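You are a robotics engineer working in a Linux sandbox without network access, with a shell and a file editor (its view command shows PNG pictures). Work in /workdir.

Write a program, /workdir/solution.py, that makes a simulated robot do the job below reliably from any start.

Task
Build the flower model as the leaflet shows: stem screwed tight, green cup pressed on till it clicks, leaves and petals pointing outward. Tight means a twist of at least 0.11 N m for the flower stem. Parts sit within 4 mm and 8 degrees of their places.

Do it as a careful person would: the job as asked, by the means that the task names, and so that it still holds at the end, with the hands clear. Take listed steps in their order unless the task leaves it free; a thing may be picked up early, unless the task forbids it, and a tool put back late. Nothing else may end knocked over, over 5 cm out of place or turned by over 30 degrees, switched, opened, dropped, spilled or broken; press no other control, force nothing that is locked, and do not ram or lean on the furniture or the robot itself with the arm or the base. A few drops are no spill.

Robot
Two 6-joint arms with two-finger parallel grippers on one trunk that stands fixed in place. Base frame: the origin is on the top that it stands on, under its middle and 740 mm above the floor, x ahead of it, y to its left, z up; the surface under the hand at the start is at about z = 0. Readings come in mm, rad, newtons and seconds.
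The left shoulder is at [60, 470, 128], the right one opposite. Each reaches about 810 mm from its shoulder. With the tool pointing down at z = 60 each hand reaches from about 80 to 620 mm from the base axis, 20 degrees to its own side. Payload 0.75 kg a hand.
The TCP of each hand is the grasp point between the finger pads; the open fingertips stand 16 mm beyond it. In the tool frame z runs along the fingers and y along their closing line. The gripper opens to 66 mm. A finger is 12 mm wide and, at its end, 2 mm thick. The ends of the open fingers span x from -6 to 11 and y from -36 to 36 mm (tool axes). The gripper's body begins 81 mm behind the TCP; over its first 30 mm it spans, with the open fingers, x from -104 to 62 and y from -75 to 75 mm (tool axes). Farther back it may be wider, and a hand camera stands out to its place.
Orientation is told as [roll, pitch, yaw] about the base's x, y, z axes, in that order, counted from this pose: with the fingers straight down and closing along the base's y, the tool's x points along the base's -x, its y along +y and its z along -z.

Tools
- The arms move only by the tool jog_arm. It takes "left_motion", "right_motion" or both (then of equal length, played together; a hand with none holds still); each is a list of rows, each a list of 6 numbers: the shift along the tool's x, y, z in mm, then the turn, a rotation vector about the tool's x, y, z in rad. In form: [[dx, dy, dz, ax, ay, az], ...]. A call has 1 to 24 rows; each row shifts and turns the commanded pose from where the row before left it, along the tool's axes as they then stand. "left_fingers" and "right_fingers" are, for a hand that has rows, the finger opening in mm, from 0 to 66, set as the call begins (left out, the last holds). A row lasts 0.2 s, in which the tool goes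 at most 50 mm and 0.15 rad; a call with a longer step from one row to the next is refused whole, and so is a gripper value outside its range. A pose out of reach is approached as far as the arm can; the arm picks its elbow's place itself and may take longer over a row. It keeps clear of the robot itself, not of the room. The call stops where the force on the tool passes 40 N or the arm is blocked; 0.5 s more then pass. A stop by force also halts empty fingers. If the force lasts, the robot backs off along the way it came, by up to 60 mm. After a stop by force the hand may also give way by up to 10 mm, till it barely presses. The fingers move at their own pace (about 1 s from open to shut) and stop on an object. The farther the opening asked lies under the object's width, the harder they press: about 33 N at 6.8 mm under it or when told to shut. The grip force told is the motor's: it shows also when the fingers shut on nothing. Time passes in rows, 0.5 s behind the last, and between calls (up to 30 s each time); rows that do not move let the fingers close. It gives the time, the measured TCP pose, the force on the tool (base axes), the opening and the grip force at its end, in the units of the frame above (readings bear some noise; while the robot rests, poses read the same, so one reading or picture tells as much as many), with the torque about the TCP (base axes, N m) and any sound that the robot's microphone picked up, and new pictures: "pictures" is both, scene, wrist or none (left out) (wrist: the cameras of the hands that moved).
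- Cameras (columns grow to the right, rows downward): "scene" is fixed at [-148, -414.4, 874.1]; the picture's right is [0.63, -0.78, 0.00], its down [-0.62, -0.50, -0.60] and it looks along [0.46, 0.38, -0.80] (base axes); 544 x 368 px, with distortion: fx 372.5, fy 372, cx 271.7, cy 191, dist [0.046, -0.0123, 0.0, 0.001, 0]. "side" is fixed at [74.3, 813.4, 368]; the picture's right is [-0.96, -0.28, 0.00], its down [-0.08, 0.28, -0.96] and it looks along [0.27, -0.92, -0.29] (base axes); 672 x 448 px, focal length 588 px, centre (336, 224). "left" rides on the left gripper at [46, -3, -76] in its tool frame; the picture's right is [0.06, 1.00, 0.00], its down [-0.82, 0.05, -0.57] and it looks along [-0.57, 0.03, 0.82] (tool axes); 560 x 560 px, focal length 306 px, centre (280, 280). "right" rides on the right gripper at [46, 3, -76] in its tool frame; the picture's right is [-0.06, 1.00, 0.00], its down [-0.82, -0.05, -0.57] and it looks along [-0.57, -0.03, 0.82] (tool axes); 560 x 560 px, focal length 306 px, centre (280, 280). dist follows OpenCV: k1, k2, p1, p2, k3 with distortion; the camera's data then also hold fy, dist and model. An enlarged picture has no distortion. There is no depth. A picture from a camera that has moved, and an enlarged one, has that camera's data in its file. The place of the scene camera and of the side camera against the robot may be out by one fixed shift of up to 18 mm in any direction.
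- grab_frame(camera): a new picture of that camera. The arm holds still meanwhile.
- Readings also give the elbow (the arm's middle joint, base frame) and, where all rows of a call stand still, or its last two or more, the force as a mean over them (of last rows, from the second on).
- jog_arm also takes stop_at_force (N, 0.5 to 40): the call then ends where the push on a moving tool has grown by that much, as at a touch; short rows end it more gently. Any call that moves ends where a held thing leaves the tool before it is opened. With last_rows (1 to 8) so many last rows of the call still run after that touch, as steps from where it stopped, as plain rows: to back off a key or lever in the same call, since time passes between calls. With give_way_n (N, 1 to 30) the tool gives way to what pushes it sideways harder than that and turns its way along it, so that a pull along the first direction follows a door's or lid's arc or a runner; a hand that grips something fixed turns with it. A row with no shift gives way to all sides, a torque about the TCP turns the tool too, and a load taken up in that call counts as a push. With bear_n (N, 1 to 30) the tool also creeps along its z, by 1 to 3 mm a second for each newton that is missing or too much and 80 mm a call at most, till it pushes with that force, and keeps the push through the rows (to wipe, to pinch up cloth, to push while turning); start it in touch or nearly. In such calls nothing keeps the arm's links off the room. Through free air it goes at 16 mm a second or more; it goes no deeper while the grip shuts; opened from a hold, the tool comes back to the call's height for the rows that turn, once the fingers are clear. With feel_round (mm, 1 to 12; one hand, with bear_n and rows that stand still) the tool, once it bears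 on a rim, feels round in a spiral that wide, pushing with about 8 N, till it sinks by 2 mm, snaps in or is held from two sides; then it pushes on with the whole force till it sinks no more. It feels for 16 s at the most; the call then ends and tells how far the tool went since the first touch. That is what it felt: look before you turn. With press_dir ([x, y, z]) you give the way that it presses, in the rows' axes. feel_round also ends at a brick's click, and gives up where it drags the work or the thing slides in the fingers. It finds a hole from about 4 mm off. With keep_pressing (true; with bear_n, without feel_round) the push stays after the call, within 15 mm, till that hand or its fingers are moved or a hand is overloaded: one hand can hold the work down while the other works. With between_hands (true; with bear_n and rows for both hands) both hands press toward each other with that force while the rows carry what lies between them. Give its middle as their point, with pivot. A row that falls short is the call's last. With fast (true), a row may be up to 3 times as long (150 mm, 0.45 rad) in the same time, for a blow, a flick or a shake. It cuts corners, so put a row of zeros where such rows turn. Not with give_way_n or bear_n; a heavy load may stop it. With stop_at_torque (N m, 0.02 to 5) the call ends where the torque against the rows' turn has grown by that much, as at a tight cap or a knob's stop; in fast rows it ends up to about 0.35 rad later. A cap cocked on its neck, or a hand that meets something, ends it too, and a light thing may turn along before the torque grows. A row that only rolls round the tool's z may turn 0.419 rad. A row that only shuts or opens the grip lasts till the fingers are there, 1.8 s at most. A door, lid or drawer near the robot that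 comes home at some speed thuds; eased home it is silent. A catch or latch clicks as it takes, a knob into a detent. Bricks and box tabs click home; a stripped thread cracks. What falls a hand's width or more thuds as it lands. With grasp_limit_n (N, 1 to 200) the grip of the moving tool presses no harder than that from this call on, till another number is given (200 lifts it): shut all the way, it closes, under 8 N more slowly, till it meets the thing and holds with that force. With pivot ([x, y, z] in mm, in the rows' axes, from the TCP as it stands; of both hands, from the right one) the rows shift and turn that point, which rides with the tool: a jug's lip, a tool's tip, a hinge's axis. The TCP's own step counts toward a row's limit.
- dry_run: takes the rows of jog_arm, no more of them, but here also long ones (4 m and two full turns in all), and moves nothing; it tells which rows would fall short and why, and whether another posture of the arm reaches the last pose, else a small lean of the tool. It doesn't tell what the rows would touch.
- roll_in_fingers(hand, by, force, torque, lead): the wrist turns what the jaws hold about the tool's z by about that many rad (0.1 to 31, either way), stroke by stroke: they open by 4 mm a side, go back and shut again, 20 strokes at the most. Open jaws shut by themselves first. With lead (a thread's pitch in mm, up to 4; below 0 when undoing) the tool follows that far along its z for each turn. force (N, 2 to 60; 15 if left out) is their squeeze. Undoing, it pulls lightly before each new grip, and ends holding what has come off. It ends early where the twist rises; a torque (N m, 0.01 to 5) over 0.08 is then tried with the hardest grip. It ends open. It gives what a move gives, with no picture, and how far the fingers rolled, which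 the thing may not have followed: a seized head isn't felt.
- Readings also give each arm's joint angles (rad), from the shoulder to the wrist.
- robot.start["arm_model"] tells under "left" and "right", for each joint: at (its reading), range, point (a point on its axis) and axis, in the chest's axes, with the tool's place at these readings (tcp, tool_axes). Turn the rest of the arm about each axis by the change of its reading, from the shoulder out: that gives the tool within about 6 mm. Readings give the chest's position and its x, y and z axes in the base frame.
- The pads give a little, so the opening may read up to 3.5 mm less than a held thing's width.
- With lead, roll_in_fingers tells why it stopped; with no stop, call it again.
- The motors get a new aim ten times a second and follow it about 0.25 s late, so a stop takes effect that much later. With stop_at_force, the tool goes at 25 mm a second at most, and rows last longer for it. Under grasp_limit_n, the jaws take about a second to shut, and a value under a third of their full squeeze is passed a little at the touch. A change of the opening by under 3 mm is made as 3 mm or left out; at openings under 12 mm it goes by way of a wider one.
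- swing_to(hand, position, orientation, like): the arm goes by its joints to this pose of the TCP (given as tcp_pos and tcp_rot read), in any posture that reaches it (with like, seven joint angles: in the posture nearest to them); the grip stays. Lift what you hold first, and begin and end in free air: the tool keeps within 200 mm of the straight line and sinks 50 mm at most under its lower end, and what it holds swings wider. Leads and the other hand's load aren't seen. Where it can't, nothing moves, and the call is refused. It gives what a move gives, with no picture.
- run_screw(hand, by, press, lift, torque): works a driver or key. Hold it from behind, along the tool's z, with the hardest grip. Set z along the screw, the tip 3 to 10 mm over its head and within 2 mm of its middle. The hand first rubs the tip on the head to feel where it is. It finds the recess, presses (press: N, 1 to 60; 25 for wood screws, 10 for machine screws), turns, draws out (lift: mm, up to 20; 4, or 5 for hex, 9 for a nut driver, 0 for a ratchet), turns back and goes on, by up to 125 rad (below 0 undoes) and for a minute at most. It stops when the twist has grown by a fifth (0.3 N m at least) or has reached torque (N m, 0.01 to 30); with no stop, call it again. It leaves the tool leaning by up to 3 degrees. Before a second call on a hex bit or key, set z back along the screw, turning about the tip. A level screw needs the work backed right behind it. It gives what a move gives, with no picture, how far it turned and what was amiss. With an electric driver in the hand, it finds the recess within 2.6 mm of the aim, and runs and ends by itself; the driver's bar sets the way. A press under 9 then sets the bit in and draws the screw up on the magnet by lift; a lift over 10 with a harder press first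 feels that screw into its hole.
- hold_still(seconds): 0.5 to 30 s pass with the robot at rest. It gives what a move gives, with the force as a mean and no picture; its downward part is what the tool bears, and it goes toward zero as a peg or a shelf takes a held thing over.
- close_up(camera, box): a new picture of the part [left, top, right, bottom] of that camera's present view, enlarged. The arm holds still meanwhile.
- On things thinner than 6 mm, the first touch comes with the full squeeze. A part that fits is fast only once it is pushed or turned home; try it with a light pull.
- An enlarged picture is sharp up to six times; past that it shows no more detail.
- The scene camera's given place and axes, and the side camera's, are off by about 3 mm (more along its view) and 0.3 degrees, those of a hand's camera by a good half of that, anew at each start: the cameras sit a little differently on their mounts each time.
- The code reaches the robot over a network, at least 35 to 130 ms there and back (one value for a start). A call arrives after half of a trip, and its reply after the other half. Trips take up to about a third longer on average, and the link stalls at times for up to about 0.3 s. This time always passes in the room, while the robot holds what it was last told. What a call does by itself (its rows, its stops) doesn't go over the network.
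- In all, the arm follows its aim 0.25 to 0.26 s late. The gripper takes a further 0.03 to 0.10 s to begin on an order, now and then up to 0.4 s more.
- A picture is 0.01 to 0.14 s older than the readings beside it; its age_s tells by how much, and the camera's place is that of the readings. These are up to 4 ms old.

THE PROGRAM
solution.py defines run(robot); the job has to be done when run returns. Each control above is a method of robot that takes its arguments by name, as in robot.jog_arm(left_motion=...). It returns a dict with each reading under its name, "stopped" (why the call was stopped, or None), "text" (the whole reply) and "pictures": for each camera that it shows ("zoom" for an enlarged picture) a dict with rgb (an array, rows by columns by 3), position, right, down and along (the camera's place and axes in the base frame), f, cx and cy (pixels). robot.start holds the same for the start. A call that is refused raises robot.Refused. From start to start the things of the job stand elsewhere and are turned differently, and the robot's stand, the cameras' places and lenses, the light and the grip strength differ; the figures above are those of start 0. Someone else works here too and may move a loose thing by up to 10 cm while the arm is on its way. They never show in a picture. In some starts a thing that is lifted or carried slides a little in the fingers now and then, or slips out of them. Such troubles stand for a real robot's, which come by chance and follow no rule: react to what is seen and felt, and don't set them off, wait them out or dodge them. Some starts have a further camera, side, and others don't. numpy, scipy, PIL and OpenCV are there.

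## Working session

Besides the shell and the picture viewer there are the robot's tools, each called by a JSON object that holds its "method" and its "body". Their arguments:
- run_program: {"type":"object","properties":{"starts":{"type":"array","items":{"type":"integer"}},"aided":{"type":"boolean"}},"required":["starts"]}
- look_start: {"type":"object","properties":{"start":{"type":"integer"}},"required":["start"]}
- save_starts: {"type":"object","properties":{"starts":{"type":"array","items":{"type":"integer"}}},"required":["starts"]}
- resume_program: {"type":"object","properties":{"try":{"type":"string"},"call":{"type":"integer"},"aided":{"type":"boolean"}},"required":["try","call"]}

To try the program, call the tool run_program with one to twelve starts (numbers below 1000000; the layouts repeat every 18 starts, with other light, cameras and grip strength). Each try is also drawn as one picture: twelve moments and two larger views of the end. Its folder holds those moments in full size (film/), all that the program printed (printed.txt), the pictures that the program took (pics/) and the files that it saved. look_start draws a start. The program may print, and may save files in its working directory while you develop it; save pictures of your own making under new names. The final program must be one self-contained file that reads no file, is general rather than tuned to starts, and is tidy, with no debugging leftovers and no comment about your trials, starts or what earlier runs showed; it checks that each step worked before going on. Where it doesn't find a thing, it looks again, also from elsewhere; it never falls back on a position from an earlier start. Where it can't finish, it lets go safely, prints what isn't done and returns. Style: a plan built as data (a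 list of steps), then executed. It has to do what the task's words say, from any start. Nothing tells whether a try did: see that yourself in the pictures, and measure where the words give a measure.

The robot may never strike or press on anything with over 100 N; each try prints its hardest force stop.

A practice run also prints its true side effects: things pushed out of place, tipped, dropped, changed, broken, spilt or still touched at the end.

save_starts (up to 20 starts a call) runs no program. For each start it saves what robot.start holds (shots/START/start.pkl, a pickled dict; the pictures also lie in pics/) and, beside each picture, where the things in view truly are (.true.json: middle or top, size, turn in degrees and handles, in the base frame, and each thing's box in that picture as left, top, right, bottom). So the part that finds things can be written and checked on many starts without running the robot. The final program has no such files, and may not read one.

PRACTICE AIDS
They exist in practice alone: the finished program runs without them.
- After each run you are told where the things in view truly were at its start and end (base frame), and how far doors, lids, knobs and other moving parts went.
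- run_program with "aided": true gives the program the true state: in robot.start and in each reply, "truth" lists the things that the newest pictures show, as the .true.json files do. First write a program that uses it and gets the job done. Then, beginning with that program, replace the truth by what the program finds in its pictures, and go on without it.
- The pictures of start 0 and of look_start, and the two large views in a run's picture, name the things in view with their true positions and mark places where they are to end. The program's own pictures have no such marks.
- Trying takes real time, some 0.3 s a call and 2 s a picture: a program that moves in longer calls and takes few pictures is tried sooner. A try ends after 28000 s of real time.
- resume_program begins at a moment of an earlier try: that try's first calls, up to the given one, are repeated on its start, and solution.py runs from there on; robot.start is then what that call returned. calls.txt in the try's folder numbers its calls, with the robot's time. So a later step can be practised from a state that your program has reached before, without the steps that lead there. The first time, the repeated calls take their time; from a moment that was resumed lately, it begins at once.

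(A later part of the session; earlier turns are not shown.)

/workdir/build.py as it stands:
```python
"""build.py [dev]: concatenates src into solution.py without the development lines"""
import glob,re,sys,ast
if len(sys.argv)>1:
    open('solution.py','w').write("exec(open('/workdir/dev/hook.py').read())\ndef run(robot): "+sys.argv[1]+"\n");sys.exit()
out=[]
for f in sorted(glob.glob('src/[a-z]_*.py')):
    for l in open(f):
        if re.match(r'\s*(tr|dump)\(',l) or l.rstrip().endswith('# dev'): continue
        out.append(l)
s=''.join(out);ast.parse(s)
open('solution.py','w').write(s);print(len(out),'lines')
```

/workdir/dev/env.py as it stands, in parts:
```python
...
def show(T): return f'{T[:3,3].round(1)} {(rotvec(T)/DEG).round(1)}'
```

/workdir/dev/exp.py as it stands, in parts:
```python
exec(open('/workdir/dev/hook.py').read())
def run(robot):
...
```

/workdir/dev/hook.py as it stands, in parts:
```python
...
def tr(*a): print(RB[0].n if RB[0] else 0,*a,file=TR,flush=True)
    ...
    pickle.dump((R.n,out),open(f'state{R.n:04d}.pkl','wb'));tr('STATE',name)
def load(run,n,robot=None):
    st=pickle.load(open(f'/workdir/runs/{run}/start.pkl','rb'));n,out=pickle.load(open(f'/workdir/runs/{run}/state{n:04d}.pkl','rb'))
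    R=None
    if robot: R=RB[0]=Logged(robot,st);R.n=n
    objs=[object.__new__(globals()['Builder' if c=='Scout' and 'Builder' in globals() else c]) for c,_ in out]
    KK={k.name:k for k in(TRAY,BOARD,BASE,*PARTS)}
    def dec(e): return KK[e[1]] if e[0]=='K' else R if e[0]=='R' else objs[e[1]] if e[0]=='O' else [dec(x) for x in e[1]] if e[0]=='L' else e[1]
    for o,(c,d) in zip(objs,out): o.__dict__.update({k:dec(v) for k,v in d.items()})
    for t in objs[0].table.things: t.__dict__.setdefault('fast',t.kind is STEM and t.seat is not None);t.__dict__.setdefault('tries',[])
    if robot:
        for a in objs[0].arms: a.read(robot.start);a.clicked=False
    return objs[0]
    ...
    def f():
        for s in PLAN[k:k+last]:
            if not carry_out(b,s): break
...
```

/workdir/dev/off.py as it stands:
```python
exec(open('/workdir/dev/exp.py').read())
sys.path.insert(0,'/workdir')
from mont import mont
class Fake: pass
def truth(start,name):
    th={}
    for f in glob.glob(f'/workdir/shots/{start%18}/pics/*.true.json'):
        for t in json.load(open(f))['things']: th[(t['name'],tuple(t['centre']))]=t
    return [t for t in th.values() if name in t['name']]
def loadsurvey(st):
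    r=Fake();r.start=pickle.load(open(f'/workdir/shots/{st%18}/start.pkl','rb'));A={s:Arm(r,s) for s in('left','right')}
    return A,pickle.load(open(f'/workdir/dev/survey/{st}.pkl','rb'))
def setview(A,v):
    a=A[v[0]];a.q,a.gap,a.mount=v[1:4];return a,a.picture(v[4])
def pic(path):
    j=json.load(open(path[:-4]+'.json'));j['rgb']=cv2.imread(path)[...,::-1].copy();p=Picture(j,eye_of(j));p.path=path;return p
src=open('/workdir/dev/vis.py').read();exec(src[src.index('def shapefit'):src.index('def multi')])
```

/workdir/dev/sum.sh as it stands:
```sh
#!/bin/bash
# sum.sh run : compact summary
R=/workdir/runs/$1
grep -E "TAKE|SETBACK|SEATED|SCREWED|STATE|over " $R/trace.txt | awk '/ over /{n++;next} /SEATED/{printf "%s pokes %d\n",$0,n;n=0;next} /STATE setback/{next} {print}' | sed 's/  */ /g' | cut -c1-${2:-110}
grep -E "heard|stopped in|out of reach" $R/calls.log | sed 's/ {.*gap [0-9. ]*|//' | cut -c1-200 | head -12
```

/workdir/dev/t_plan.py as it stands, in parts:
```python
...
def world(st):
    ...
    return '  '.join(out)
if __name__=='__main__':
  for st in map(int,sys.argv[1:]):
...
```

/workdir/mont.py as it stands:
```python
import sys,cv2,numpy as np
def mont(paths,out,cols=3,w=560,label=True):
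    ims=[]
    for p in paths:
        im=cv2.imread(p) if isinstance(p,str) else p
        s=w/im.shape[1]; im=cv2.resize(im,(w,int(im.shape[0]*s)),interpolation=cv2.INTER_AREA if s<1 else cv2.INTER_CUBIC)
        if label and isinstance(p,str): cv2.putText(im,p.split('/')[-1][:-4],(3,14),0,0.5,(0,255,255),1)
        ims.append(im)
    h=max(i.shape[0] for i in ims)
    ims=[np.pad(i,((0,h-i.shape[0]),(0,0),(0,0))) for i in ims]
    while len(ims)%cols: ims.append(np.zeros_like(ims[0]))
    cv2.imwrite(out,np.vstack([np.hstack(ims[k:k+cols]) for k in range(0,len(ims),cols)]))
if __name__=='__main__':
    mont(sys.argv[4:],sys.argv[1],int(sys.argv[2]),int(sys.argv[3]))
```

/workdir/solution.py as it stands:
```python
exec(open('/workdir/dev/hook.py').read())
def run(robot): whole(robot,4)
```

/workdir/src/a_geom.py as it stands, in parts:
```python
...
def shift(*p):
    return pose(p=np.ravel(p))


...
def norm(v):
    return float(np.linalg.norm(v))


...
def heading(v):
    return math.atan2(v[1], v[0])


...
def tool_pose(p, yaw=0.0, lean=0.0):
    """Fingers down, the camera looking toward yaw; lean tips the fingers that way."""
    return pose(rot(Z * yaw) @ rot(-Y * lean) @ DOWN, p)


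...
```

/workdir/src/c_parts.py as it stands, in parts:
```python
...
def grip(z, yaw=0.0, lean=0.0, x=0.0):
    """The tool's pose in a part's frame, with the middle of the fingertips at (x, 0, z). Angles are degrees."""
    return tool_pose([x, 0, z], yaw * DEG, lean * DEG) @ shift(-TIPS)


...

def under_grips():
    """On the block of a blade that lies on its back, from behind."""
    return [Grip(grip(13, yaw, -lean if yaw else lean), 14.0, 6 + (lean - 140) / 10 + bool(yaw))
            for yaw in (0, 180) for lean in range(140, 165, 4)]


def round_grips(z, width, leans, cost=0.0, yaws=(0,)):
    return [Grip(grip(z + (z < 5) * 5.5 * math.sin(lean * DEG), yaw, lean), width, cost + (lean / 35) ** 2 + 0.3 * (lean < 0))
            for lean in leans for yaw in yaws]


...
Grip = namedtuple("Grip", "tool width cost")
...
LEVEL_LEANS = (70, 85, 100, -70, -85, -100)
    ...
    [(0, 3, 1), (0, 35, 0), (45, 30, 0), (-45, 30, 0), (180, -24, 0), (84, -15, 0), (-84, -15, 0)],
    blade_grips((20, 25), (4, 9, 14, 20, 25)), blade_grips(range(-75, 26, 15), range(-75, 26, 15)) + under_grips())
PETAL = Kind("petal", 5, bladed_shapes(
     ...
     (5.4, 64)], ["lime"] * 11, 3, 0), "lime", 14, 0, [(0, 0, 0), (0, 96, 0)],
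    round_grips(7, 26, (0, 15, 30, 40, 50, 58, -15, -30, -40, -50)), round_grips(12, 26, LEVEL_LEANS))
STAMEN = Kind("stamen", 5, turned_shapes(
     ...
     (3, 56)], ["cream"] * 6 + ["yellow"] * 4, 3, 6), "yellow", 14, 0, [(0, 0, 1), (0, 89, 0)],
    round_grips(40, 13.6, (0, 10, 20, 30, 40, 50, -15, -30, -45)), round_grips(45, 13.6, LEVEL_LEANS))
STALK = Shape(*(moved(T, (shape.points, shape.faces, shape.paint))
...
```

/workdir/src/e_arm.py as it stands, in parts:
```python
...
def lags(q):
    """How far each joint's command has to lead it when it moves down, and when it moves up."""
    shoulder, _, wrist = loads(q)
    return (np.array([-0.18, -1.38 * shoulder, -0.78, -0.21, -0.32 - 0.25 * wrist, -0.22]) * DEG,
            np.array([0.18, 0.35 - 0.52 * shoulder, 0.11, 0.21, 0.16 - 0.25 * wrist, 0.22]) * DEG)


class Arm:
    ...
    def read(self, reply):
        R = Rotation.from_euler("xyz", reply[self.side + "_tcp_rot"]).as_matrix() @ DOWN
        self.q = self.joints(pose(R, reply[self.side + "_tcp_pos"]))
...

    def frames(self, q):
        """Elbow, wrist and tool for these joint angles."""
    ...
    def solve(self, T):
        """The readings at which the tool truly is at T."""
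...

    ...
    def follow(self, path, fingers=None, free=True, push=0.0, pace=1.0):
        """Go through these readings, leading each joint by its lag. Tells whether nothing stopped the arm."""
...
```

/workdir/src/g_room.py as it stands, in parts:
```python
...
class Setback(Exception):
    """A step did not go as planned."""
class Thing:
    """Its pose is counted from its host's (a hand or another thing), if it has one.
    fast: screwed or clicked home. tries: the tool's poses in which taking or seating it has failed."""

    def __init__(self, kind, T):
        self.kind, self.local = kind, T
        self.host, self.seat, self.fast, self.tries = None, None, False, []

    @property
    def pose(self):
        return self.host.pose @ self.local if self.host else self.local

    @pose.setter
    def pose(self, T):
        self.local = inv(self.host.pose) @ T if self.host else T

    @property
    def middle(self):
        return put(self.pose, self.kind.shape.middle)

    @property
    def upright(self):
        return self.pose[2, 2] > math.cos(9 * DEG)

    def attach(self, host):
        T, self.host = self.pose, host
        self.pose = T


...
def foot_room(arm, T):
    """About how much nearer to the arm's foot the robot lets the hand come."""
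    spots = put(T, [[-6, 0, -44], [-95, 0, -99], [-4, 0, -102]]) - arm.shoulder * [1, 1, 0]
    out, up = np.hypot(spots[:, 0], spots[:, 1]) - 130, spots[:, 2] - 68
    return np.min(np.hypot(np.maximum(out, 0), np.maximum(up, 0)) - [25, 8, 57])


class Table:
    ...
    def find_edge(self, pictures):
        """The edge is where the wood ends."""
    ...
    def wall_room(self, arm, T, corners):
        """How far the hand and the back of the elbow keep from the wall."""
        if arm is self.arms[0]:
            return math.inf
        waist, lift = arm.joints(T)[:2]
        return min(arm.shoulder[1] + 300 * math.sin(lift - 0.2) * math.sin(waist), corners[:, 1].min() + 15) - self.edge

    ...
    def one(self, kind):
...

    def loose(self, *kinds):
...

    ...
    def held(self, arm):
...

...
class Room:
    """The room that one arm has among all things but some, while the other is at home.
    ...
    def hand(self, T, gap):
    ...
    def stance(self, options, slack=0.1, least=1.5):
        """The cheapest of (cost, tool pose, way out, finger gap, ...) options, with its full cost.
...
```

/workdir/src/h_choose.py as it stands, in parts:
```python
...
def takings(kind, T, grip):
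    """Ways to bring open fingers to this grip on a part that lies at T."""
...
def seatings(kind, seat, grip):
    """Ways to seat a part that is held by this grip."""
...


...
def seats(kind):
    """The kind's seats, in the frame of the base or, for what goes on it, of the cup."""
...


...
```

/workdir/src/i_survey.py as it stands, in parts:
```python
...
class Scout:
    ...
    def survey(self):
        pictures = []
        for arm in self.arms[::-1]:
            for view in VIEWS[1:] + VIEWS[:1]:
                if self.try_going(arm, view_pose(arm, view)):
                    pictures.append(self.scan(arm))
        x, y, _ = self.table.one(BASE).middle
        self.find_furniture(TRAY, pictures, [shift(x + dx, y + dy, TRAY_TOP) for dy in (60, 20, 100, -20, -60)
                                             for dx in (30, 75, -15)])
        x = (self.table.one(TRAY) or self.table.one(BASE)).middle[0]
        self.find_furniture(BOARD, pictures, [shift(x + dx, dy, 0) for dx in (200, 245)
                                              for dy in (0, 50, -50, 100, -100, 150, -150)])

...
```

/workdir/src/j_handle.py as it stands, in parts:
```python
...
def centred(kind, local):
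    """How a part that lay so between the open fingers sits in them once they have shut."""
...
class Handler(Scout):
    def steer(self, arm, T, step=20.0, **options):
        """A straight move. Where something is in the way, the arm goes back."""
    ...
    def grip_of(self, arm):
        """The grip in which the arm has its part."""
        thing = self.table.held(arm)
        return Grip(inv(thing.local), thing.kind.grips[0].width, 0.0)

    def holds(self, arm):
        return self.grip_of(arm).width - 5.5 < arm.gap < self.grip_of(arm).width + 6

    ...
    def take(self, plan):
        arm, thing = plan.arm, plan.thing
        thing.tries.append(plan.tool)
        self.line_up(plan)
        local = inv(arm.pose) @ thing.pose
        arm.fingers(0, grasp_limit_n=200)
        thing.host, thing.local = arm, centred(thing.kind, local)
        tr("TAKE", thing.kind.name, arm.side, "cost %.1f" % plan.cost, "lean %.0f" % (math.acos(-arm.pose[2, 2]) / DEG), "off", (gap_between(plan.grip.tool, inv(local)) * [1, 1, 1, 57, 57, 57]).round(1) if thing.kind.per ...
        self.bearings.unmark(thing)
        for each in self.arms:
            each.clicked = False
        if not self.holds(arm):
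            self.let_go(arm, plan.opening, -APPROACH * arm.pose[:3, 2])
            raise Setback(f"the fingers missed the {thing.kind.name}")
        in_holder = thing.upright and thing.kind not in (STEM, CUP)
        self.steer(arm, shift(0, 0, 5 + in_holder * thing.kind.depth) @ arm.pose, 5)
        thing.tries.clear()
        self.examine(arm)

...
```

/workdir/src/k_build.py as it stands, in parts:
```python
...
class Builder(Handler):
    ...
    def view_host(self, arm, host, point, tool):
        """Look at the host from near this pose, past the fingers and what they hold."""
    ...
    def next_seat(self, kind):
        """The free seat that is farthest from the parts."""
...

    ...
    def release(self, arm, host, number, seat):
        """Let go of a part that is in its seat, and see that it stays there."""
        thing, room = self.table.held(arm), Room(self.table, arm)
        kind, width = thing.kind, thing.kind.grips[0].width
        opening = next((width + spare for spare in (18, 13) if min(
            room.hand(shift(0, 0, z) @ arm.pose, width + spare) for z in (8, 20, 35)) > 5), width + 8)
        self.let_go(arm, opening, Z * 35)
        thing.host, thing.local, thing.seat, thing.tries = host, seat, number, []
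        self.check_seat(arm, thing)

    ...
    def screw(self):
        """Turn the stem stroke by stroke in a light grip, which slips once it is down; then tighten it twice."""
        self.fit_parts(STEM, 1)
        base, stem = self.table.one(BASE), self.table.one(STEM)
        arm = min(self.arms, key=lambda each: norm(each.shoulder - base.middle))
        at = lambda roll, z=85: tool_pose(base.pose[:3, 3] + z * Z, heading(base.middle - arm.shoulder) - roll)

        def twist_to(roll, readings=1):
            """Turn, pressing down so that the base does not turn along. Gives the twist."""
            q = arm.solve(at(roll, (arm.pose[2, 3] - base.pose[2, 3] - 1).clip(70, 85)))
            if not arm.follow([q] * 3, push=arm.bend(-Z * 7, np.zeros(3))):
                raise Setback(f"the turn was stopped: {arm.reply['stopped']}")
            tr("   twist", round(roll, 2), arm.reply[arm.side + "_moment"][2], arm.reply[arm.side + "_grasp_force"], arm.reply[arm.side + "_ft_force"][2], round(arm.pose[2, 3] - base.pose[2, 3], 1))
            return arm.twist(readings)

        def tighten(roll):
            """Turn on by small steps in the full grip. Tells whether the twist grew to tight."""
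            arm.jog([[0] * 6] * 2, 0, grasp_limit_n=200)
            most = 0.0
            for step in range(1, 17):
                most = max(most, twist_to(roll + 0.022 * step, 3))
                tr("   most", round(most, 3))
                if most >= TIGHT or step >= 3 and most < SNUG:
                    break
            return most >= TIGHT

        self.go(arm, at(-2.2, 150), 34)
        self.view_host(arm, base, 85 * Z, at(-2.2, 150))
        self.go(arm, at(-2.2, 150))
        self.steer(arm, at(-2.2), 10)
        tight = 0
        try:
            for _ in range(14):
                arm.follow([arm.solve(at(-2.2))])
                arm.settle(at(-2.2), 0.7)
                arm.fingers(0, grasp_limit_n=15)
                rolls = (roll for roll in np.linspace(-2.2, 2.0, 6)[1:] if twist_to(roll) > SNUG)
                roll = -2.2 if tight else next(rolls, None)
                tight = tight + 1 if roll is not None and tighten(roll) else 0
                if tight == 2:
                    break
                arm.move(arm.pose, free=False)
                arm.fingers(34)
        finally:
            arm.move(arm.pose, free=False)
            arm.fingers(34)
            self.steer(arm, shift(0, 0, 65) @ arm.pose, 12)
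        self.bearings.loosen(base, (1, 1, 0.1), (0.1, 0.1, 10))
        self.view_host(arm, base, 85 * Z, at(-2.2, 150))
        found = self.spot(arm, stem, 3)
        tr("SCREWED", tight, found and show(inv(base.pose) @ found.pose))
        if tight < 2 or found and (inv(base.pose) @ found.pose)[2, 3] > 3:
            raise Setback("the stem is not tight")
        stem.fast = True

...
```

```bash
cd /workdir; python3 - <<'E'
def sub(f,a,b):
    s=open(f).read();assert s.count(a)==1,(f,a,s.count(a));open(f,'w').write(s.replace(a,b))
sub('src/g_room.py','corners[:, 1].min() + 15)','corners[:, 1].min() + 25)')
sub('src/i_survey.py','''        x, y, _ = self.table.one(BASE).middle
''','''        self.table.find_edge(pictures)
        tr("EDGE", self.table.edge)
        x, y, _ = self.table.one(BASE).middle
''')
sub('dev/hook.py',"    if robot:\n        for a","    objs[0].table.__dict__.setdefault('edge',EDGES.get(int(run.split('start')[1])%18,-545))\n    if robot:\n        for a")
sub('dev/hook.py',"def load(","EDGES={1:-557,7:-657,10:-657,17:-609,0:-653,3:-649}\ndef load(")
E
ls runs/058_start17/state*; cat dev/m_foot.py; cd /tmp/w; cat > e4.py <<'E'
exec(open('/workdir/dev/hook.py').read())
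import re
n=sorted(int(f[-8:-4]) for f in glob.glob('/workdir/runs/058_start17/state*.pkl'))[-5]
b=load('058_start17',n);tb=b.table;p=tb.loose(PETAL)[0];print(n,show(p.pose),[show(t) for t in p.tries])
host,num=b.next_seat(PETAL);seat=host.pose@seats(PETAL)[num]
for a in b.arms[:1]:
    room=Room(tb,a,p)
    for i,g in enumerate(PETAL.all_grips):
        c,o=room.stance(takings(PETAL,p.pose,g))
        if o: print(a.side,i,i<len(PETAL.grips),'%.1f %.1f'%(g.cost,c),'foot %.0f'%foot_room(a,o[1]),'clear %.0f'%room.hand(o[1],o[3]),'seat %.1f'%room.stance(seatings(PETAL,seat,g))[0],(a.solve(o[1])/DEG).round(),o[1][:3,3].round())
E
python3 e4.py; sed -n '505,509p' /workdir/runs/058_start17/calls.log | cut -c1-150
```

```text
runs/058_start17/state0080.pkl
runs/058_start17/state0108.pkl
runs/058_start17/state0225.pkl
runs/058_start17/state0278.pkl
runs/058_start17/state0319.pkl
runs/058_start17/state0354.pkl
runs/058_start17/state0373.pkl
runs/058_start17/state0408.pkl
runs/058_start17/state0440.pkl
runs/058_start17/state0470.pkl
runs/058_start17/state0499.pkl
runs/058_start17/state0510.pkl
runs/058_start17/state0521.pkl
runs/058_start17/state0532.pkl
runs/058_start17/state0561.pkl
runs/058_start17/state0563.pkl
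exec(open('/workdir/dev/off.py').read())
import re
D=pickle.load(open('/workdir/runs/057_start1/dry.pkl','rb'))
T=np.array([d[0] for d in D]);bad=np.array(["row 5: the arm would meet the robot's body" in d[2] for d in D]);oth=np.array([d[2]!='every row is in reach' for d in D])&~bad
print(len(D),bad.sum(),oth.sum(),set(re.sub(r'[-\d.]+','#',d[2])[:110] for d,o in zip(D,oth) if o))
rel=T[:,:3,3]-[60,470,0];r=np.hypot(rel[:,0],rel[:,1]);a=np.degrees(np.arctan2(rel[:,1],rel[:,0]))
inl=np.degrees(np.arcsin(np.sum(T[:,:2,2]*rel[:,:2],1)/r))  # fingers tipped outward
for lo,hi in((-50,-20),(-20,0),(0,15),(15,30),(30,50)):
    m=(inl>=lo)&(inl<hi)&~oth
    print('tip out',lo,hi,' '.join(f"{x}:{bad[m&(r>=x)&(r<x+15)].sum()}/{(m&(r>=x)&(r<x+15)).sum()}" for x in range(130,260,15)))
from scipy.optimize import differential_evolution as de
def clear(p,box):
    R1,H1,R2,H2=p[:4];out=np.full(len(T),1e9)
    for x,z,y,rad in p[4:].reshape(-1,4):
      for s in(1,-1):
        P=T[:,:3,0]*x+T[:,:3,2]*z+T[:,:3,1]*y*s+rel
        for R,H in((R1,H1),(R2,H2)):
            e=np.maximum(np.abs(P[:,:2])-R,0) if box else np.maximum(np.hypot(P[:,0],P[:,1])-R,0)[:,None]
            out=np.minimum(out,np.sqrt((e**2).sum(1)+np.maximum(P[:,2]-H,0)**2)-rad)
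    return out


def cl(p):
    R,H,K,B=p[:4];out=np.full(len(T),1e9)
    for x,z,y,rad in p[4:].reshape(-1,4):
      for s in(1,-1):
        P=T[:,:3,0]*x+T[:,:3,2]*z+T[:,:3,1]*y*s+rel
        A=np.abs(P[:,:2]);d=np.hypot(*np.maximum(A-B,0).T)
        out=np.minimum(out,np.hypot(np.maximum(d-R,0),np.maximum(P[:,2]-H,0))-rad+K*(P[:,2]-H))
    return out
for seed in range(3):
    f=lambda p:np.sum(np.minimum(np.maximum(0,np.where(bad,1,-1)*cl(p)+1),15))
    res=de(f,[(0,150),(0,200),(0,0.5),(0,110),(-20,20),(-60,20),(0,40),(0,70),(-100,0),(-170,-60),(0,60),(0,90),(-20,70),(-170,-60),(0,60),(0,90)],maxiter=400,popsize=12,seed=seed,polish=False)
    c=cl(res.x);print(res.fun,res.x.round(1),((c<0)!=bad).sum(),'bad passed',np.sort(c[bad&(c>0)]).round(),'good barred',np.sort(c[~bad&(c<0)]).round())
510 [185.  426.8  14.1] [ 35.    5.4 -59.6] ['[185.4 409.8  28.9] [ -67.5 -130.3  -60.2]']
left 6 True 0.4 1.0 foot 4 clear 3 seat 0.9 [-59.  17. 133.  23.  75. -18.] [185. 411.  28.]
left 20 False 0.4 1.0 foot 4 clear 3 seat 0.9 [-59.  17. 133.  23.  75. -18.] [185. 411.  28.]
505 t=None close_up {'camera': 'left', 'box': [99, 164, 429, 494]} 
506 t=707.8 jog_arm {'left_motion': 1} pos [181.3, 398.3, 38.5] F [-2.4, 4.2, 3.0] M [0.15, 0.13, 0.09] gap 32.2 0.1 | 
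507 t=708.8 jog_arm {'left_motion': 4} pos [181.3, 401.6, 36.1] F [-0.1, -2.6, 3.3] M [0.18, 0.04, 0.09] gap 32.2 0.2 | left hand out of reach, approa
508 t=709.6 jog_arm {'left_motion': 1} pos [181.3, 401.8, 36.1] F [0.4, -2.1, 2.8] M [0.15, 0.05, 0.1] gap 32.2 0.0 | left hand out of reach, approach
509 t=710.4 jog_arm {'left_motion': 1} pos [181.2, 401.9, 36.0] F [-0.1, -1.7, 4.1] M [0.17, 0.03, 0.07] gap 32.2 0.0 | left hand out of reach, approa
```

```bash
cd /tmp/w; cat > e4.py <<'E'
exec(open('/workdir/dev/hook.py').read())
b=load('058_start17',510);tb=b.table;p=tb.loose(PETAL)[0];a=b.arms[0];print((a.errors/DEG).round(1))
T=p.tries[0];q=a.solve(T)
sp=lambda T:(lambda s:(np.hypot(s[:,0],s[:,1]).round(),s[:,2].round()))(put(T, [[-6, 0, -44], [-95, 0, -99], [-4, 0, -102]]) - a.shoulder * [1, 1, 0])
print('true',foot_room(a,T),sp(T));R=a.frames(q)[2];print('read',foot_room(a,R),sp(R),R[:3,3]);C=a.frames(q+np.mean(lags(q),0))[2];print('cmd',foot_room(a,C),sp(C),C[:3,3])
R[:3,3]=[181.2,401.9,36];print('stuck',foot_room(a,R),sp(R))
E
python3 e4.py; ls /workdir/runs/058_start17/o050*; cd /workdir; rm -f v/*; python3 mont.py v/a.png 3 500 runs/058_start17/pics/502_left.png runs/058_start17/o0503_petal.jpg runs/058_start17/o0505_petal.jpg
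```

```text
[-0.7  0.4 -0.3  1.2  0.  -0.8 -0.2  0.  -0.3]
true 5.677232117948847 (array([161., 259., 188.]), array([54., 35., 93.]))
read 2.5072574214002543 (array([158., 256., 186.]), array([53., 35., 93.])) [181.52 411.21  27.96]
cmd 4.931943815268198 (array([160., 259., 188.]), array([55., 38., 95.])) [183.05 408.71  29.36]
stuck 8.046847321035841 (array([163., 262., 193.]), array([ 61.,  43., 101.]))
/workdir/runs/058_start17/o0502_petal.jpg
/workdir/runs/058_start17/o0505_petal.jpg[ WARN:0@0.008] global loadsave.cpp:275 findDecoder imread_('runs/058_start17/pics/502_left.png'): can't open/read file: check file path/integrity
Traceback (most recent call last):
  File "/workdir/mont.py", line 14, in <module>
    mont(sys.argv[4:],sys.argv[1],int(sys.argv[2]),int(sys.argv[3]))
    ~~~~^^^^^^^^^^^^^^^^^^^^^^^^^^^^^^^^^^^^^^^^^^^^^^^^^^^^^^^^^^^^
  File "/workdir/mont.py", line 6, in mont
    s=w/im.shape[1]; im=cv2.resize(im,(w,int(im.shape[0]*s)),interpolation=cv2.INTER_AREA if s<1 else cv2.INTER_CUBIC)
        ^^^^^^^^
AttributeError: 'NoneType' object has no attribute 'shape'
```

```bash
cd /workdir; ls runs/058_start17/pics | grep -E "^(49|50)" | grep png; python3 mont.py v/a.png 3 500 $(ls runs/058_start17/pics/50[0-5]*left.png | head -1) runs/058_start17/o0502_petal.jpg runs/058_start17/o0505_petal.jpg
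```

```text
490_left.png
491_zoom.png
494_zoom.png
500_zoom.png
504_zoom.png
506_zoom.pngls: cannot access 'runs/058_start17/pics/50[0-5]*left.png': No such file or directory
```

View /workdir/v/a.png

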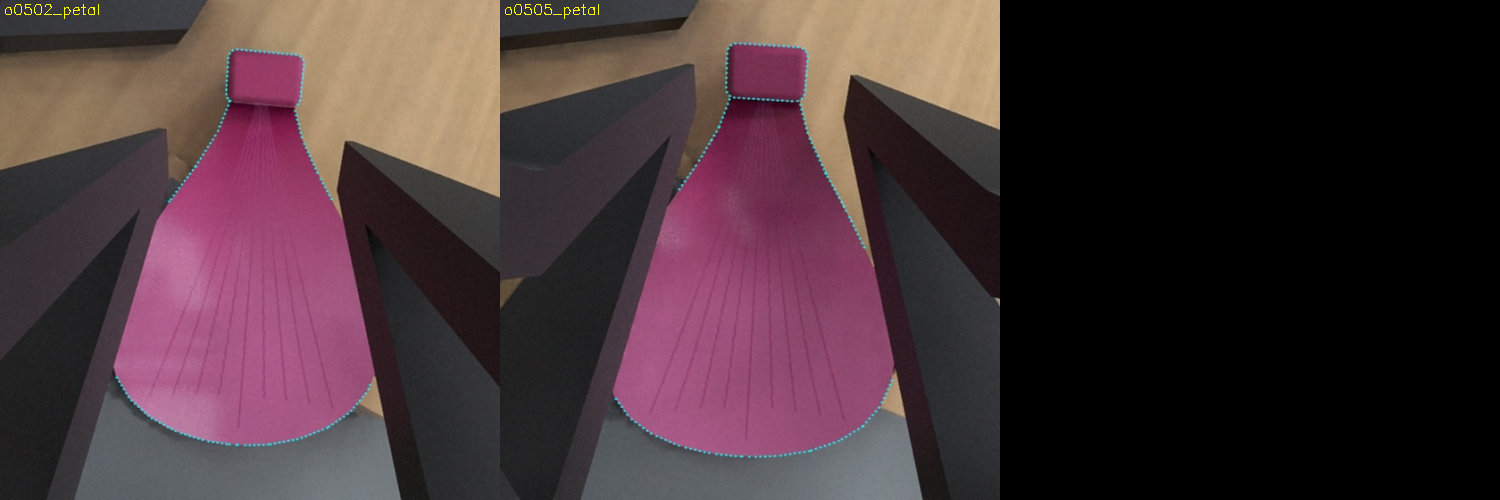

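```bash
cd /tmp/w; cat > e5.py <<'E'
src=open('/workdir/dev/t_plan.py').read();exec(src[:src.index("if __name__")])
for st in range(18):
    tb=world(st);tb.edge=-545 if st in(1,2,9,13) else -600
    for t in tb.loose(*PARTS):
        d=[norm((t.pose[:3,3]-a.shoulder)[:2]) for a in tb.arms];a=tb.arms[int(np.argmin(d))]
        if min(d)<215:
            room=Room(tb,a,t);best=-99;bc=None
            for g in t.kind.all_grips:
                for o in takings(t.kind,t.pose,g):
                    if a.room(a.solve(o[1]))>0.1 and room.hand(o[1],o[3])>1.5: best=max(best,min(foot_room(a,o[1]),foot_room(a,shift(o[2])@o[1])))
            print(st,t.kind.name,t.pose[:3,3].round(),'tilt %.0f'%(math.acos(t.pose[2,2])/DEG),'dist %.0f mid %.0f'%(min(d),norm((t.middle-a.shoulder)[:2])),'best foot room %.0f'%best)
E
python3 e5.py
```

```text
0 petal [176. 330.  16.] tilt 33 dist 182 mid 196 best foot room 44
1 petal [ 91. 341.  13.] tilt 31 dist 133 mid 164 best foot room 15
2 petal [141. 273.  14.] tilt 26 dist 213 mid 222 best foot room 57
3 petal [158. 304.  14.] tilt 26 dist 193 mid 230 best foot room 78
3 stamen [ 250. -379.   23.] tilt 0 dist 211 mid 211 best foot room 108
4 petal [218. 368.  18.] tilt 34 dist 188 mid 199 best foot room 43
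5 petal [138. 284.  14.] tilt 26 dist 202 mid 221 best foot room 63
6 petal [ 19. 311.  13.] tilt 31 dist 164 mid 204 best foot room 62
6 petal [242. 387.  14.] tilt 19 dist 201 mid 208 best foot room 43
6 stamen [ 202. -344.   23.] tilt 0 dist 190 mid 190 best foot room 87
7 pistil [ 245. -482.   14.] tilt 96 dist 185 mid 161 best foot room 31
9 petal [257. 468.  14.] tilt 28 dist 197 mid 165 best foot room 81
10 pistil [ 100. -308.   14.] tilt 96 dist 167 mid 143 best foot room 23
11 petal [208. 363.  21.] tilt 33 dist 182 mid 212 best foot room 62
11 stamen [ 240. -361.   23.] tilt 0 dist 210 mid 210 best foot room 108
12 petal [210. 375.  24.] tilt 3 dist 178 mid 202 best foot room 43
12 pistil [ 196. -448.   14.] tilt 96 dist 138 mid 163 best foot room 40
12 stamen [ 203. -313.   23.] tilt 0 dist 212 mid 212 best foot room 108
13 petal [163. 301.  13.] tilt 31 dist 198 mid 202 best foot room 39
14 petal [132. 360.  13.] tilt 31 dist 131 mid 166 best foot room 23
15 petal [157. 313.  14.] tilt 17 dist 185 mid 208 best foot room 47
15 pistil [ 211. -376.   22.] tilt 0 dist 178 mid 178 best foot room 49
15 stamen [ 247. -365.   23.] tilt 0 dist 214 mid 214 best foot room 112
16 petal [228. 428.  15.] tilt 19 dist 173 mid 211 best foot room 52
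17 petal [179. 422.  23.] tilt 35 dist 129 mid 164 best foot room 8
```

```bash
cd /workdir; python3 - <<'E'
def sub(f,a,b):
    s=open(f).read();assert s.count(a)==1,(f,a,s.count(a));open(f,'w').write(s.replace(a,b))
f='src/c_parts.py'
sub(f,'''def under_grips():
    """On the block of a blade that lies on its back, from behind."""
    return [Grip(grip(13, yaw, -lean if yaw else lean), 14.0, 6 + (lean - 140) / 10 + bool(yaw))
            for yaw in (0, 180) for lean in range(140, 165, 4)]
''','''def awkward_grips():
    """From behind on the block of a blade that lies on its back; on the neck of one whose block is out of reach."""
    return ([Grip(grip(13, yaw, -lean if yaw else lean), 14.0, 6 + (lean - 140) / 10 + bool(yaw))
             for yaw in (0, 180) for lean in range(140, 165, 4)]
            + [Grip(grip(z, yaw, out if yaw else -out, x), width, 4 + x / 5 + (out / 40) ** 2)
               for x, z, width in ((13, 9, 26), (21, 13, 35)) for yaw in (0, 180) for out in range(-60, 31, 15)])
''')
s=open(f).read().replace('+ under_grips()','+ awkward_grips()');open(f,'w').write(s)
sub(f,"round_grips(12, 26, LEVEL_LEANS))","\n    round_grips(12, 26, LEVEL_LEANS) + round_grips(57, 16, LEVEL_LEANS, 5))")
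sub(f,"round_grips(45, 13.6, LEVEL_LEANS))","\n    round_grips(45, 13.6, LEVEL_LEANS) + round_grips(14, 5.6, LEVEL_LEANS, 5))")
s=open(f).read().replace(', \n',',\n');open(f,'w').write(s)
f='src/g_room.py'
sub(f,"- [25, 8, 57])","- [32, 15, 64])")
sub(f,'''    fast: screwed or clicked home. tries: the tool's poses in which taking or seating it has failed."""
''','''    fast: screwed or clicked home. tries: the tool's poses in which taking or seating it has failed.
    width: its width where it is gripped."""
''')
sub(f,"self.host, self.seat, self.fast, self.tries = None, None, False, []","self.host, self.seat, self.fast, self.tries, self.width = None, None, False, [], 0.0")
f='src/j_handle.py'
sub(f,"Grip(inv(thing.local), thing.kind.grips[0].width, 0.0)","Grip(inv(thing.local), thing.width, 0.0)")
sub(f,"return self.grip_of(arm).width - 5.5 < arm.gap < self.grip_of(arm).width + 6","return 0.62 * self.grip_of(arm).width < arm.gap < self.grip_of(arm).width + 6")
sub(f,"thing.host, thing.local = arm, centred(thing.kind, local)","thing.host, thing.local, thing.width = arm, centred(thing.kind, local), plan.grip.width")
f='src/k_build.py'
sub(f,'''        thing, room = self.table.held(arm), Room(self.table, arm)
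        kind, width = thing.kind, thing.kind.grips[0].width
        opening = next((width + spare for spare in (18, 13) if min(
            room.hand(shift(0, 0, z) @ arm.pose, width + spare) for z in (8, 20, 35)) > 5), width + 8)
''','''        thing, room = self.table.held(arm), Room(self.table, arm)
        opening = next((gap for gap in (thing.width + 18, thing.width + 13) if min(
            room.hand(shift(0, 0, z) @ arm.pose, gap) for z in (8, 20, 35)) > 5), thing.width + 8)
''')
sub(f,'''        at = lambda roll, z=85: tool_pose(base.pose[:3, 3] + z * Z, heading(base.middle - arm.shoulder) - roll)
''','''        at = lambda roll, z=85: tool_pose(base.pose[:3, 3] + z * Z, heading(base.middle - arm.shoulder) - roll)
        beside = lambda: at(0, 105) @ shift(55, 0, 0)
        if arm.room(arm.solve(at(0))) < -0.12:
            raise Setback("the base is too far away")
''')
sub(f,'''        self.go(arm, at(-2.2, 150), 34)
        self.view_host(arm, base, 85 * Z, at(-2.2, 150))
        self.go(arm, at(-2.2, 150))
        self.steer(arm, at(-2.2), 10)
''','''        self.go(arm, beside(), 34)
        self.view_host(arm, base, 85 * Z, beside())
        self.go(arm, beside())
        self.steer(arm, at(0), 10)
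''')
sub(f,'''            self.steer(arm, shift(0, 0, 65) @ arm.pose, 12)
''','''            arm.follow([arm.solve(at(0))])
            self.steer(arm, beside(), 12)
''')
sub(f,"        self.view_host(arm, base, 85 * Z, at(-2.2, 150))\n","        self.view_host(arm, base, 85 * Z, beside())\n")
sub('dev/hook.py',"t.__dict__.setdefault('tries',[])","t.__dict__.setdefault('tries',[]);t.__dict__.setdefault('width',t.kind.grips[0].width if t.kind.grips else 0)")
E
python3 -c "
import pickle;s=pickle.load(open('shots/10/start.pkl','rb'));print(s['arm_model']['left']['range'],s['arm_model']['left']['at'])"; ls runs/058_start10/state*; bash dev/sum.sh 058_start1 | head -12; grep -c twist runs/058_start*/trace.txt; python3 build.py "go_on(robot,'058_start17',499,'petal 5',1)"
```

```text
[[-3.05433, 3.05433], [-1.81514, 1.22173], [0.0, 0.0], [0.03491, 3.10669], [-3.05433, 3.05433], [-1.8326, 2.19911], [-3.05433, 3.05433]] [0.95086, 0.52534, 0.0, 0.81699, -0.00017, 1.81514, 0.94422]
runs/058_start10/state0070.pkl
runs/058_start10/state0099.pkl
runs/058_start10/state0100.pkl
runs/058_start10/state0118.pkl
runs/058_start10/state0120.pkl
65 STATE find the base and the parts
76 TAKE stem left cost 0.7 lean 30 off [34.8 0.2 71.8] gap 16.9
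96 SEATED stem [ 0. -0.1 4.5 0.1 -0.1 7.4] pokes 1
96 STATE stand the stem on the base
208 SCREWED 2 [-0.1 0. 0.8] [ -0.2 -0.1 -74.1]
208 STATE screw the stem tight
220 TAKE leaf right cost 1.6 lean 31 off [-0.8 -0. 0.6 -0.1 0.2 -0. ] gap 13.7
242 TAKE leaf left cost 1.5 lean 49 off [ 0.1 0.6 0.2 -0.1 0.1 0. ] gap 12.5
267 SEATED leaf [ 0. 0.1 -0.8 -0.3 3.7 -0.1] pokes 1
267 STATE put in leaf 1
277 TAKE leaf right cost 1.7 lean 2 off [-0.4 0.1 -0.2 0.3 0. 0.1] gap 17.2
300 TAKE leaf left cost 1.5 lean 49 off [-0. -0.8 -0. 0. 0. -0.1] gap 12.5
runs/058_start1/trace.txt:36
runs/058_start10/trace.txt:0
runs/058_start17/trace.txt:39
runs/058_start7/trace.txt:42
```

```bash
cd /workdir; python3 build.py "go_on(robot,*{17:('058_start17',499,'petal 5',1),10:('058_start10',99,'screw',99)}[startno()])"
```

```text
(no output)
```

{"method": "resume_program", "body": {"try": "058_start17", "call": 499}}

```text
start 17: the program ran to its end; ended at 699 s after 0 calls; force stops 0; side effects: none; picture: runs/059_start17/film.png
truly, at the start (base frame, mm): flower model base middle [263.0, 36.0, 26.0], turned -171.0 degrees; model petal middle [203.0, 389.0, 11.0], turned -54.0 degrees; model petal middle [328.0, 335.0, 35.0], turned -89.0 degrees; model petal middle [523.0, 321.0, 4.0], turned 113.0 degrees; model petal middle [286.0, 214.0, 35.0], turned -89.0 degrees; model petal middle [376.0, 216.0, 35.0], turned -89.0 degrees; model leaf middle [523.0, -363.0, 3.0], turned 29.0 degrees; model leaf middle [393.0, -288.0, 41.0], turned -89.0 degrees; model stamen middle [248.0, -146.0, 44.0], turned -89.0 degrees; model stamen middle [249.0, -188.0, 44.0], turned -89.0 degrees; model stamen middle [250.0, -230.0, 44.0], turned -89.0 degrees; model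 stamen middle [251.0, -272.0, 44.0], turned -89.0 degrees; model stamen middle [252.0, -314.0, 44.0], turned -89.0 degrees; model pistil middle [325.0, -347.0, 47.0], turned -175.0 degrees; flower stem middle [301.0, -180.0, 67.0], turned -89.0 degrees; sepal cup middle [394.0, -142.0, 34.0], turned -89.0 degrees
truly, at the end (base frame, mm): flower model base middle [263.0, 36.0, 26.0], turned -171.0 degrees; model petal middle [203.0, 388.0, 11.0], turned -56.0 degrees; model petal middle [181.0, -5.0, 184.0], turned -153.0 degrees; model petal middle [277.0, -56.0, 184.0], turned -81.0 degrees; model petal middle [306.0, 118.0, 184.0], turned 63.0 degrees; model petal middle [355.0, 21.0, 184.0], turned -9.0 degrees; model leaf middle [339.0, 77.0, 50.0], turned 29.0 degrees; model leaf middle [179.0, 52.0, 50.0], turned 169.0 degrees; model stamen middle [248.0, -147.0, 44.0], turned -89.0 degrees; model stamen middle [249.0, -189.0, 44.0], turned -89.0 degrees; model stamen middle [250.0, -231.0, 44.0], turned -89.0 degrees; model stamen middle [251.0, -273.0, 44.0], turned -89.0 degrees; model stamen middle [252.0, -315.0, 44.0], turned -89.0 degrees; model pistil middle [325.0, -348.0, 47.0], turned -175.0 degrees; flower stem middle [263.0, 36.0, 91.0], turned -76.0 degrees; sepal cup middle [256.0, 37.0, 163.0], turned -99.0 degrees
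put in petal 5: no petal can be taken to its seat
put in petal 5: no petal can be taken to its seat
put in petal 5: no petal can be taken to its seat
```

{"method": "resume_program", "body": {"try": "058_start10", "call": 99}}

```text
start 10: the program ran to its end; ended at 1291 s after 853 calls; force stops 0; side effects: none; picture: runs/060_start10/film.png
truly, at the start (base frame, mm): flower model base middle [363.0, 15.0, 26.0], turned -19.0 degrees; model petal middle [107.0, 178.0, 4.0], turned -91.0 degrees; model petal middle [345.0, 284.0, 35.0], turned -90.0 degrees; model petal middle [497.0, 357.0, 4.0], turned 118.0 degrees; model petal middle [300.0, 164.0, 35.0], turned -90.0 degrees; model petal middle [390.0, 164.0, 35.0], turned -90.0 degrees; model leaf middle [460.0, -340.0, 41.0], turned -90.0 degrees; model leaf middle [395.0, -340.0, 41.0], turned -90.0 degrees; model stamen middle [253.0, -195.0, 44.0], turned -90.0 degrees; model stamen middle [253.0, -237.0, 44.0], turned -90.0 degrees; model stamen middle [253.0, -279.0, 44.0], turned -90.0 degrees; model stamen middle [253.0, -321.0, 44.0], turned -90.0 degrees; model stamen middle [253.0, -363.0, 44.0], turned -90.0 degrees; model pistil middle [101.0, -333.0, 11.0], turned -88.0 degrees; flower stem middle [305.0, -230.0, 67.0], turned -90.0 degrees; sepal cup middle [400.0, -195.0, 34.0], turned -90.0 degrees
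truly, at the end (base frame, mm): flower model base middle [361.0, 14.0, 26.0], turned -22.0 degrees; model petal middle [389.0, -73.0, 186.0], turned -72.0 degrees; model petal middle [286.0, -40.0, 185.0], turned -143.0 degrees; model petal middle [453.0, 16.0, 185.0], turned 0.0 degrees; model petal middle [285.0, 68.0, 183.0], turned 145.0 degrees; model petal middle [388.0, 103.0, 183.0], turned 72.0 degrees; model leaf middle [275.0, 17.0, 50.0], turned 178.0 degrees; model leaf middle [424.0, -43.0, 50.0], turned -42.0 degrees; model stamen middle [388.0, 35.0, 194.0], turned 142.0 degrees; model stamen middle [350.0, 47.0, 194.0], turned -86.0 degrees; model stamen middle [326.0, 15.0, 194.0], turned -120.0 degrees; model stamen middle [354.0, -21.0, 180.0], turned -35.0 degrees; model stamen middle [350.0, -17.0, 195.0], turned -152.0 degrees; model pistil middle [360.0, 16.0, 213.0], turned 161.0 degrees; flower stem middle [361.0, 14.0, 91.0], turned -81.0 degrees; sepal cup middle [353.0, 15.0, 163.0], turned -90.0 degrees
put in the pistil: the pistil cannot be taken as planned
check the flower: the stamen is not in its seat
check the flower: the stamen is not in its seat
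check the flower: the stamen is not in its seat
```

```bash
cd /workdir; bash dev/sum.sh 060_start10 | tail -52
```

```text
553 SETBACK the pistil cannot be taken as planned
561 TAKE pistil right cost 11.7 lean 30 off [15.7 -0.2 17.3] gap 23.8
580 TAKE pistil right cost 2.9 lean 55 off [-1. -0.1 21.6] gap 24.4
600 SEATED pistil [-2.3 -1.5 0.1 -1.7 1.2 -0.1] pokes 1
600 STATE put in the pistil
614 TAKE stamen left cost 2.3 lean 52 off [34.6 -1. 42.2] gap 11.9
635 SEATED stamen [-1.3 1.8 0.5 -1.1 -1.4 0.1] pokes 1
635 STATE put in stamen 1
646 TAKE stamen left cost 2.5 lean 51 off [33.2 -1. 40.3] gap 11.9
665 SEATED stamen [-1.1 0.4 0.2 -0.8 -0.8 1.2] pokes 1
665 STATE put in stamen 2
677 TAKE stamen right cost 1.1 lean 30 off [21.4 -0.7 50.9] gap 11.9
696 SEATED stamen [-0.7 -0.8 1.3 1.3 -1.1 -3.5] pokes 1
696 STATE put in stamen 3
706 TAKE stamen right cost 0.8 lean 31 off [23.4 -0.3 50.9] gap 11.9
729 SEATED stamen [-0.3 -0.7 1.1 1.4 -0.4 -1.7] pokes 1
729 STATE put in stamen 4
740 TAKE stamen right cost 0.3 lean 21 off [17.6 -0.1 53.5] gap 11.6
766 SEATED stamen [-0.3 -0.1 1.5 0.7 -1.1 0.7] pokes 1
766 STATE put in stamen 5
770 SEATED leaf [ 1.6 -0.4 -0.4 0.3 3.3 0.5] pokes 0
771 SEATED leaf [ 1.2 -0.2 0.8 0.1 4.1 -0.1] pokes 0
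774 SEATED pistil [ 0.3 0.9 0.9 -0.3 0. 2.3] pokes 0
775 SEATED petal [ 0.4 0.7 0.8 -0.3 3.3 0.1] pokes 0
776 SEATED petal [ 0.4 -0.3 0.8 0.1 3.4 -0.4] pokes 0
777 SEATED stamen [-0.7 0.7 2.4 -0.7 -1.7 1.9] pokes 0
778 SEATED stamen [-1.5 -0.1 2.9 0.1 -0.6 3.3] pokes 0
779 SEATED stamen [-0.5 2.3 2.5 -2. 0.9 -7.1] pokes 0
780 SEATED stamen [ 1.2 3.2 3.2 0.7 4.7 -1.1] pokes 0
783 SEATED stamen [ 0.2 2.2 3.8 -2.2 3.8 0.3] pokes 0
783 SETBACK the stamen is not in its seat
786 SEATED leaf [ 1.9 -1.4 -0.7 0.2 2.8 0.4] pokes 0
787 SEATED leaf [ 2. 0.1 1.1 0.1 4.2 -0.2] pokes 0
799 TAKE stamen right cost 0.7 lean 32 off [21.8 -0.4 48.1] gap 11.9
819 SEATED stamen [-0.2 -0.6 1.1 0.9 -1.6 -0.1] pokes 1
823 SEATED pistil [ 0.6 0.5 0.6 -0.1 0.1 3.6] pokes 0
824 SEATED petal [0.7 0.7 0.4 0.1 3.4 0.2] pokes 0
825 SEATED petal [ 0.9 -0.1 0.8 -0.3 3.7 -0.1] pokes 0
826 SEATED stamen [-1.3 0.9 3.1 -0.7 -0.9 2.7] pokes 0
829 SEATED stamen [-0.8 0.4 3.7 -0.8 -0.9 3. ] pokes 0
829 SETBACK the stamen is not in its seat
832 SEATED leaf [ 2.3 -0.5 -1.3 0.2 2.5 0.5] pokes 0
833 SEATED leaf [ 1.2 -0.4 0.8 0.1 4.1 -0.2] pokes 0
844 TAKE stamen left cost 0.3 lean 20 off [15.1 0.3 50.4] gap 11.9
872 SEATED stamen [-1.3 1.6 -0.5 -2.9 -1.3 -0.8] pokes 1
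875 SEATED pistil [ 0.6 0.5 0.8 -0.1 0.2 1.7] pokes 0
876 SEATED petal [0.2 0.2 0.4 0.2 3.5 0.2] pokes 0
877 SEATED petal [ 0.3 0.4 0.6 -0.2 4. -0.1] pokes 0
878 SEATED stamen [-0.3 0.2 1.9 -0.7 -0.8 -0.3] pokes 0
879 SEATED stamen [-0.8 -0.1 2.5 0.1 -1.2 1. ] pokes 0
952 SETBACK the stamen is not in its seat
368 t=515.0 jog_arm heard: snap
```

```bash
cd /workdir; awk '$1>=833 && $1<=884' runs/060_start10/trace.txt | grep -vE "bear|    k" | cut -c1-135 | uniq -w 22 | head -60; ls runs/060_start10/o08[3-8]*
```

```text
833  fit spot leaf 0.98 283 [316.9  16.4  32.5] tilt 4.1 d [-0.8 -0.6 -0.4] [ 0.  -0.1 -0. ]
833 SEATED leaf [ 1.2 -0.4  0.8  0.1  4.1 -0.2]
836  fit spot stamen 0.90 240 [344.9  47.1 176.2] tilt 1.0 d [-1.6  0.  -1.6] [0.5 0.1 0.4]
839  fit spot stamen 0.92 247 [345.6  46.1 176.1] tilt 1.1 d [ 0.9 -0.8 -0.1] [0.1 0.  0.3]
844 TAKE stamen left cost 0.3 lean 20 off [15.1  0.3 50.4] gap 11.9
846  fit examine stamen 0.84 180 [345.4  45.9 194.7] tilt 2.3 d [ 0.2  1.2 -0.3] [ 1.3 -0.5  0. ]
846 EXAMINED 0.84 0.84 180 [ 0.2  1.2 -0.3  1.3 -0.5  0. ] True
846 view 0.89 [0. 0. 0.]
848  fit spot cup 0.74 134 [357.3  14.  173.2] tilt 1.9 d [ 0.3  0.4 -0. ] [0.8 0.1 3.1]
850  fit examine stamen 0.84 180 [345.7  45.6 200. ] tilt 2.0 d [-0. -0.  0.] [-0.  0.  0.]
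850 EXAMINED 0.84 0.84 180 [-0. -0.  0. -0.  0.  0.] True
854 over 1.2 [-0.1  0.3 18.4]
855    lower [-0.3 -0.8 15.4] [3.4, -5.7, 3.1] 11.6
872  fit spot stamen 0.83 205 [345.3  47.9 173.8] tilt 1.5 d [-1.3  1.6 -0.5] [-2.9 -1.3 -0.8]
872 SEATED stamen [-1.3  1.6 -0.5 -2.9 -1.3 -0.8]
874  fit spot cup 0.81 132 [356.9  14.1 172.8] tilt 1.1 d [-0.4  0.1 -0.5] [-2.7 -0.4 -0.3]
875  fit spot pistil 0.90 232 [356.3  15.  188.3] tilt 1.3 d [-0.   0.   0.2] [-0.   0.1 -1.9]
875 SEATED pistil [ 0.6  0.5  0.8 -0.1  0.2  1.7]
876  fit spot petal 0.95 290 [372.1  63.2 172.9] tilt 4.2 d [-0.5 -0.5  0. ] [0.  0.2 0. ]
876 SEATED petal [0.2 0.2 0.4 0.2 3.5 0.2]
877  fit spot petal 0.99 265 [314.9  43.5 172.8] tilt 5.0 d [-0.6  0.6 -0.2] [ 0.1  0.3 -0. ]
877 SEATED petal [ 0.3  0.4  0.6 -0.2  4.  -0.1]
878  fit spot stamen 0.79 227 [345.9  46.7 174.4] tilt 2.1 d [ 1.1 -1.5  2.3] [2.2 0.5 0.5]
878 SEATED stamen [-0.3  0.2  1.9 -0.7 -0.8 -0.3]
879  fit spot stamen 0.81 236 [383.7  35.1 175.6] tilt 2.2 d [ 0.7 -0.  -0.4] [ 0.  -0.6 -2.3]
879 SEATED stamen [-0.8 -0.1  2.5  0.1 -1.2  1. ]
880  fit spot stamen 0.00 153 [382.9  -4.  176.1] tilt 3.1 d [0. 0. 0.] [0. 0. 0.]
882  fit spot cup 0.85 128 [356.6  14.8 173.6] tilt 1.1 d [-0.3  0.6  0.6] [-0.1  0.   0. ]
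883  fit spot stamen 0.00 171 [382.5  -3.3 176.4] tilt 3.2 d [0. 0. 0.] [0. 0. 0.]
runs/060_start10/o0831_stalk.jpg
runs/060_start10/o0832_leaf.jpg
runs/060_start10/o0833_leaf.jpg
runs/060_start10/o0836_stamen.jpg
runs/060_start10/o0839_stamen.jpg
runs/060_start10/o0846_stamen.jpg
runs/060_start10/o0848_cup.jpg
runs/060_start10/o0850_stamen.jpg
runs/060_start10/o0872_stamen.jpg
runs/060_start10/o0874_cup.jpg
runs/060_start10/o0875_pistil.jpg
runs/060_start10/o0876_petal.jpg
runs/060_start10/o0877_petal.jpg
runs/060_start10/o0878_stamen.jpg
runs/060_start10/o0879_stamen.jpg
runs/060_start10/o0880_stamen.jpg
runs/060_start10/o0882_cup.jpg
runs/060_start10/o0883_stamen.jpg
```

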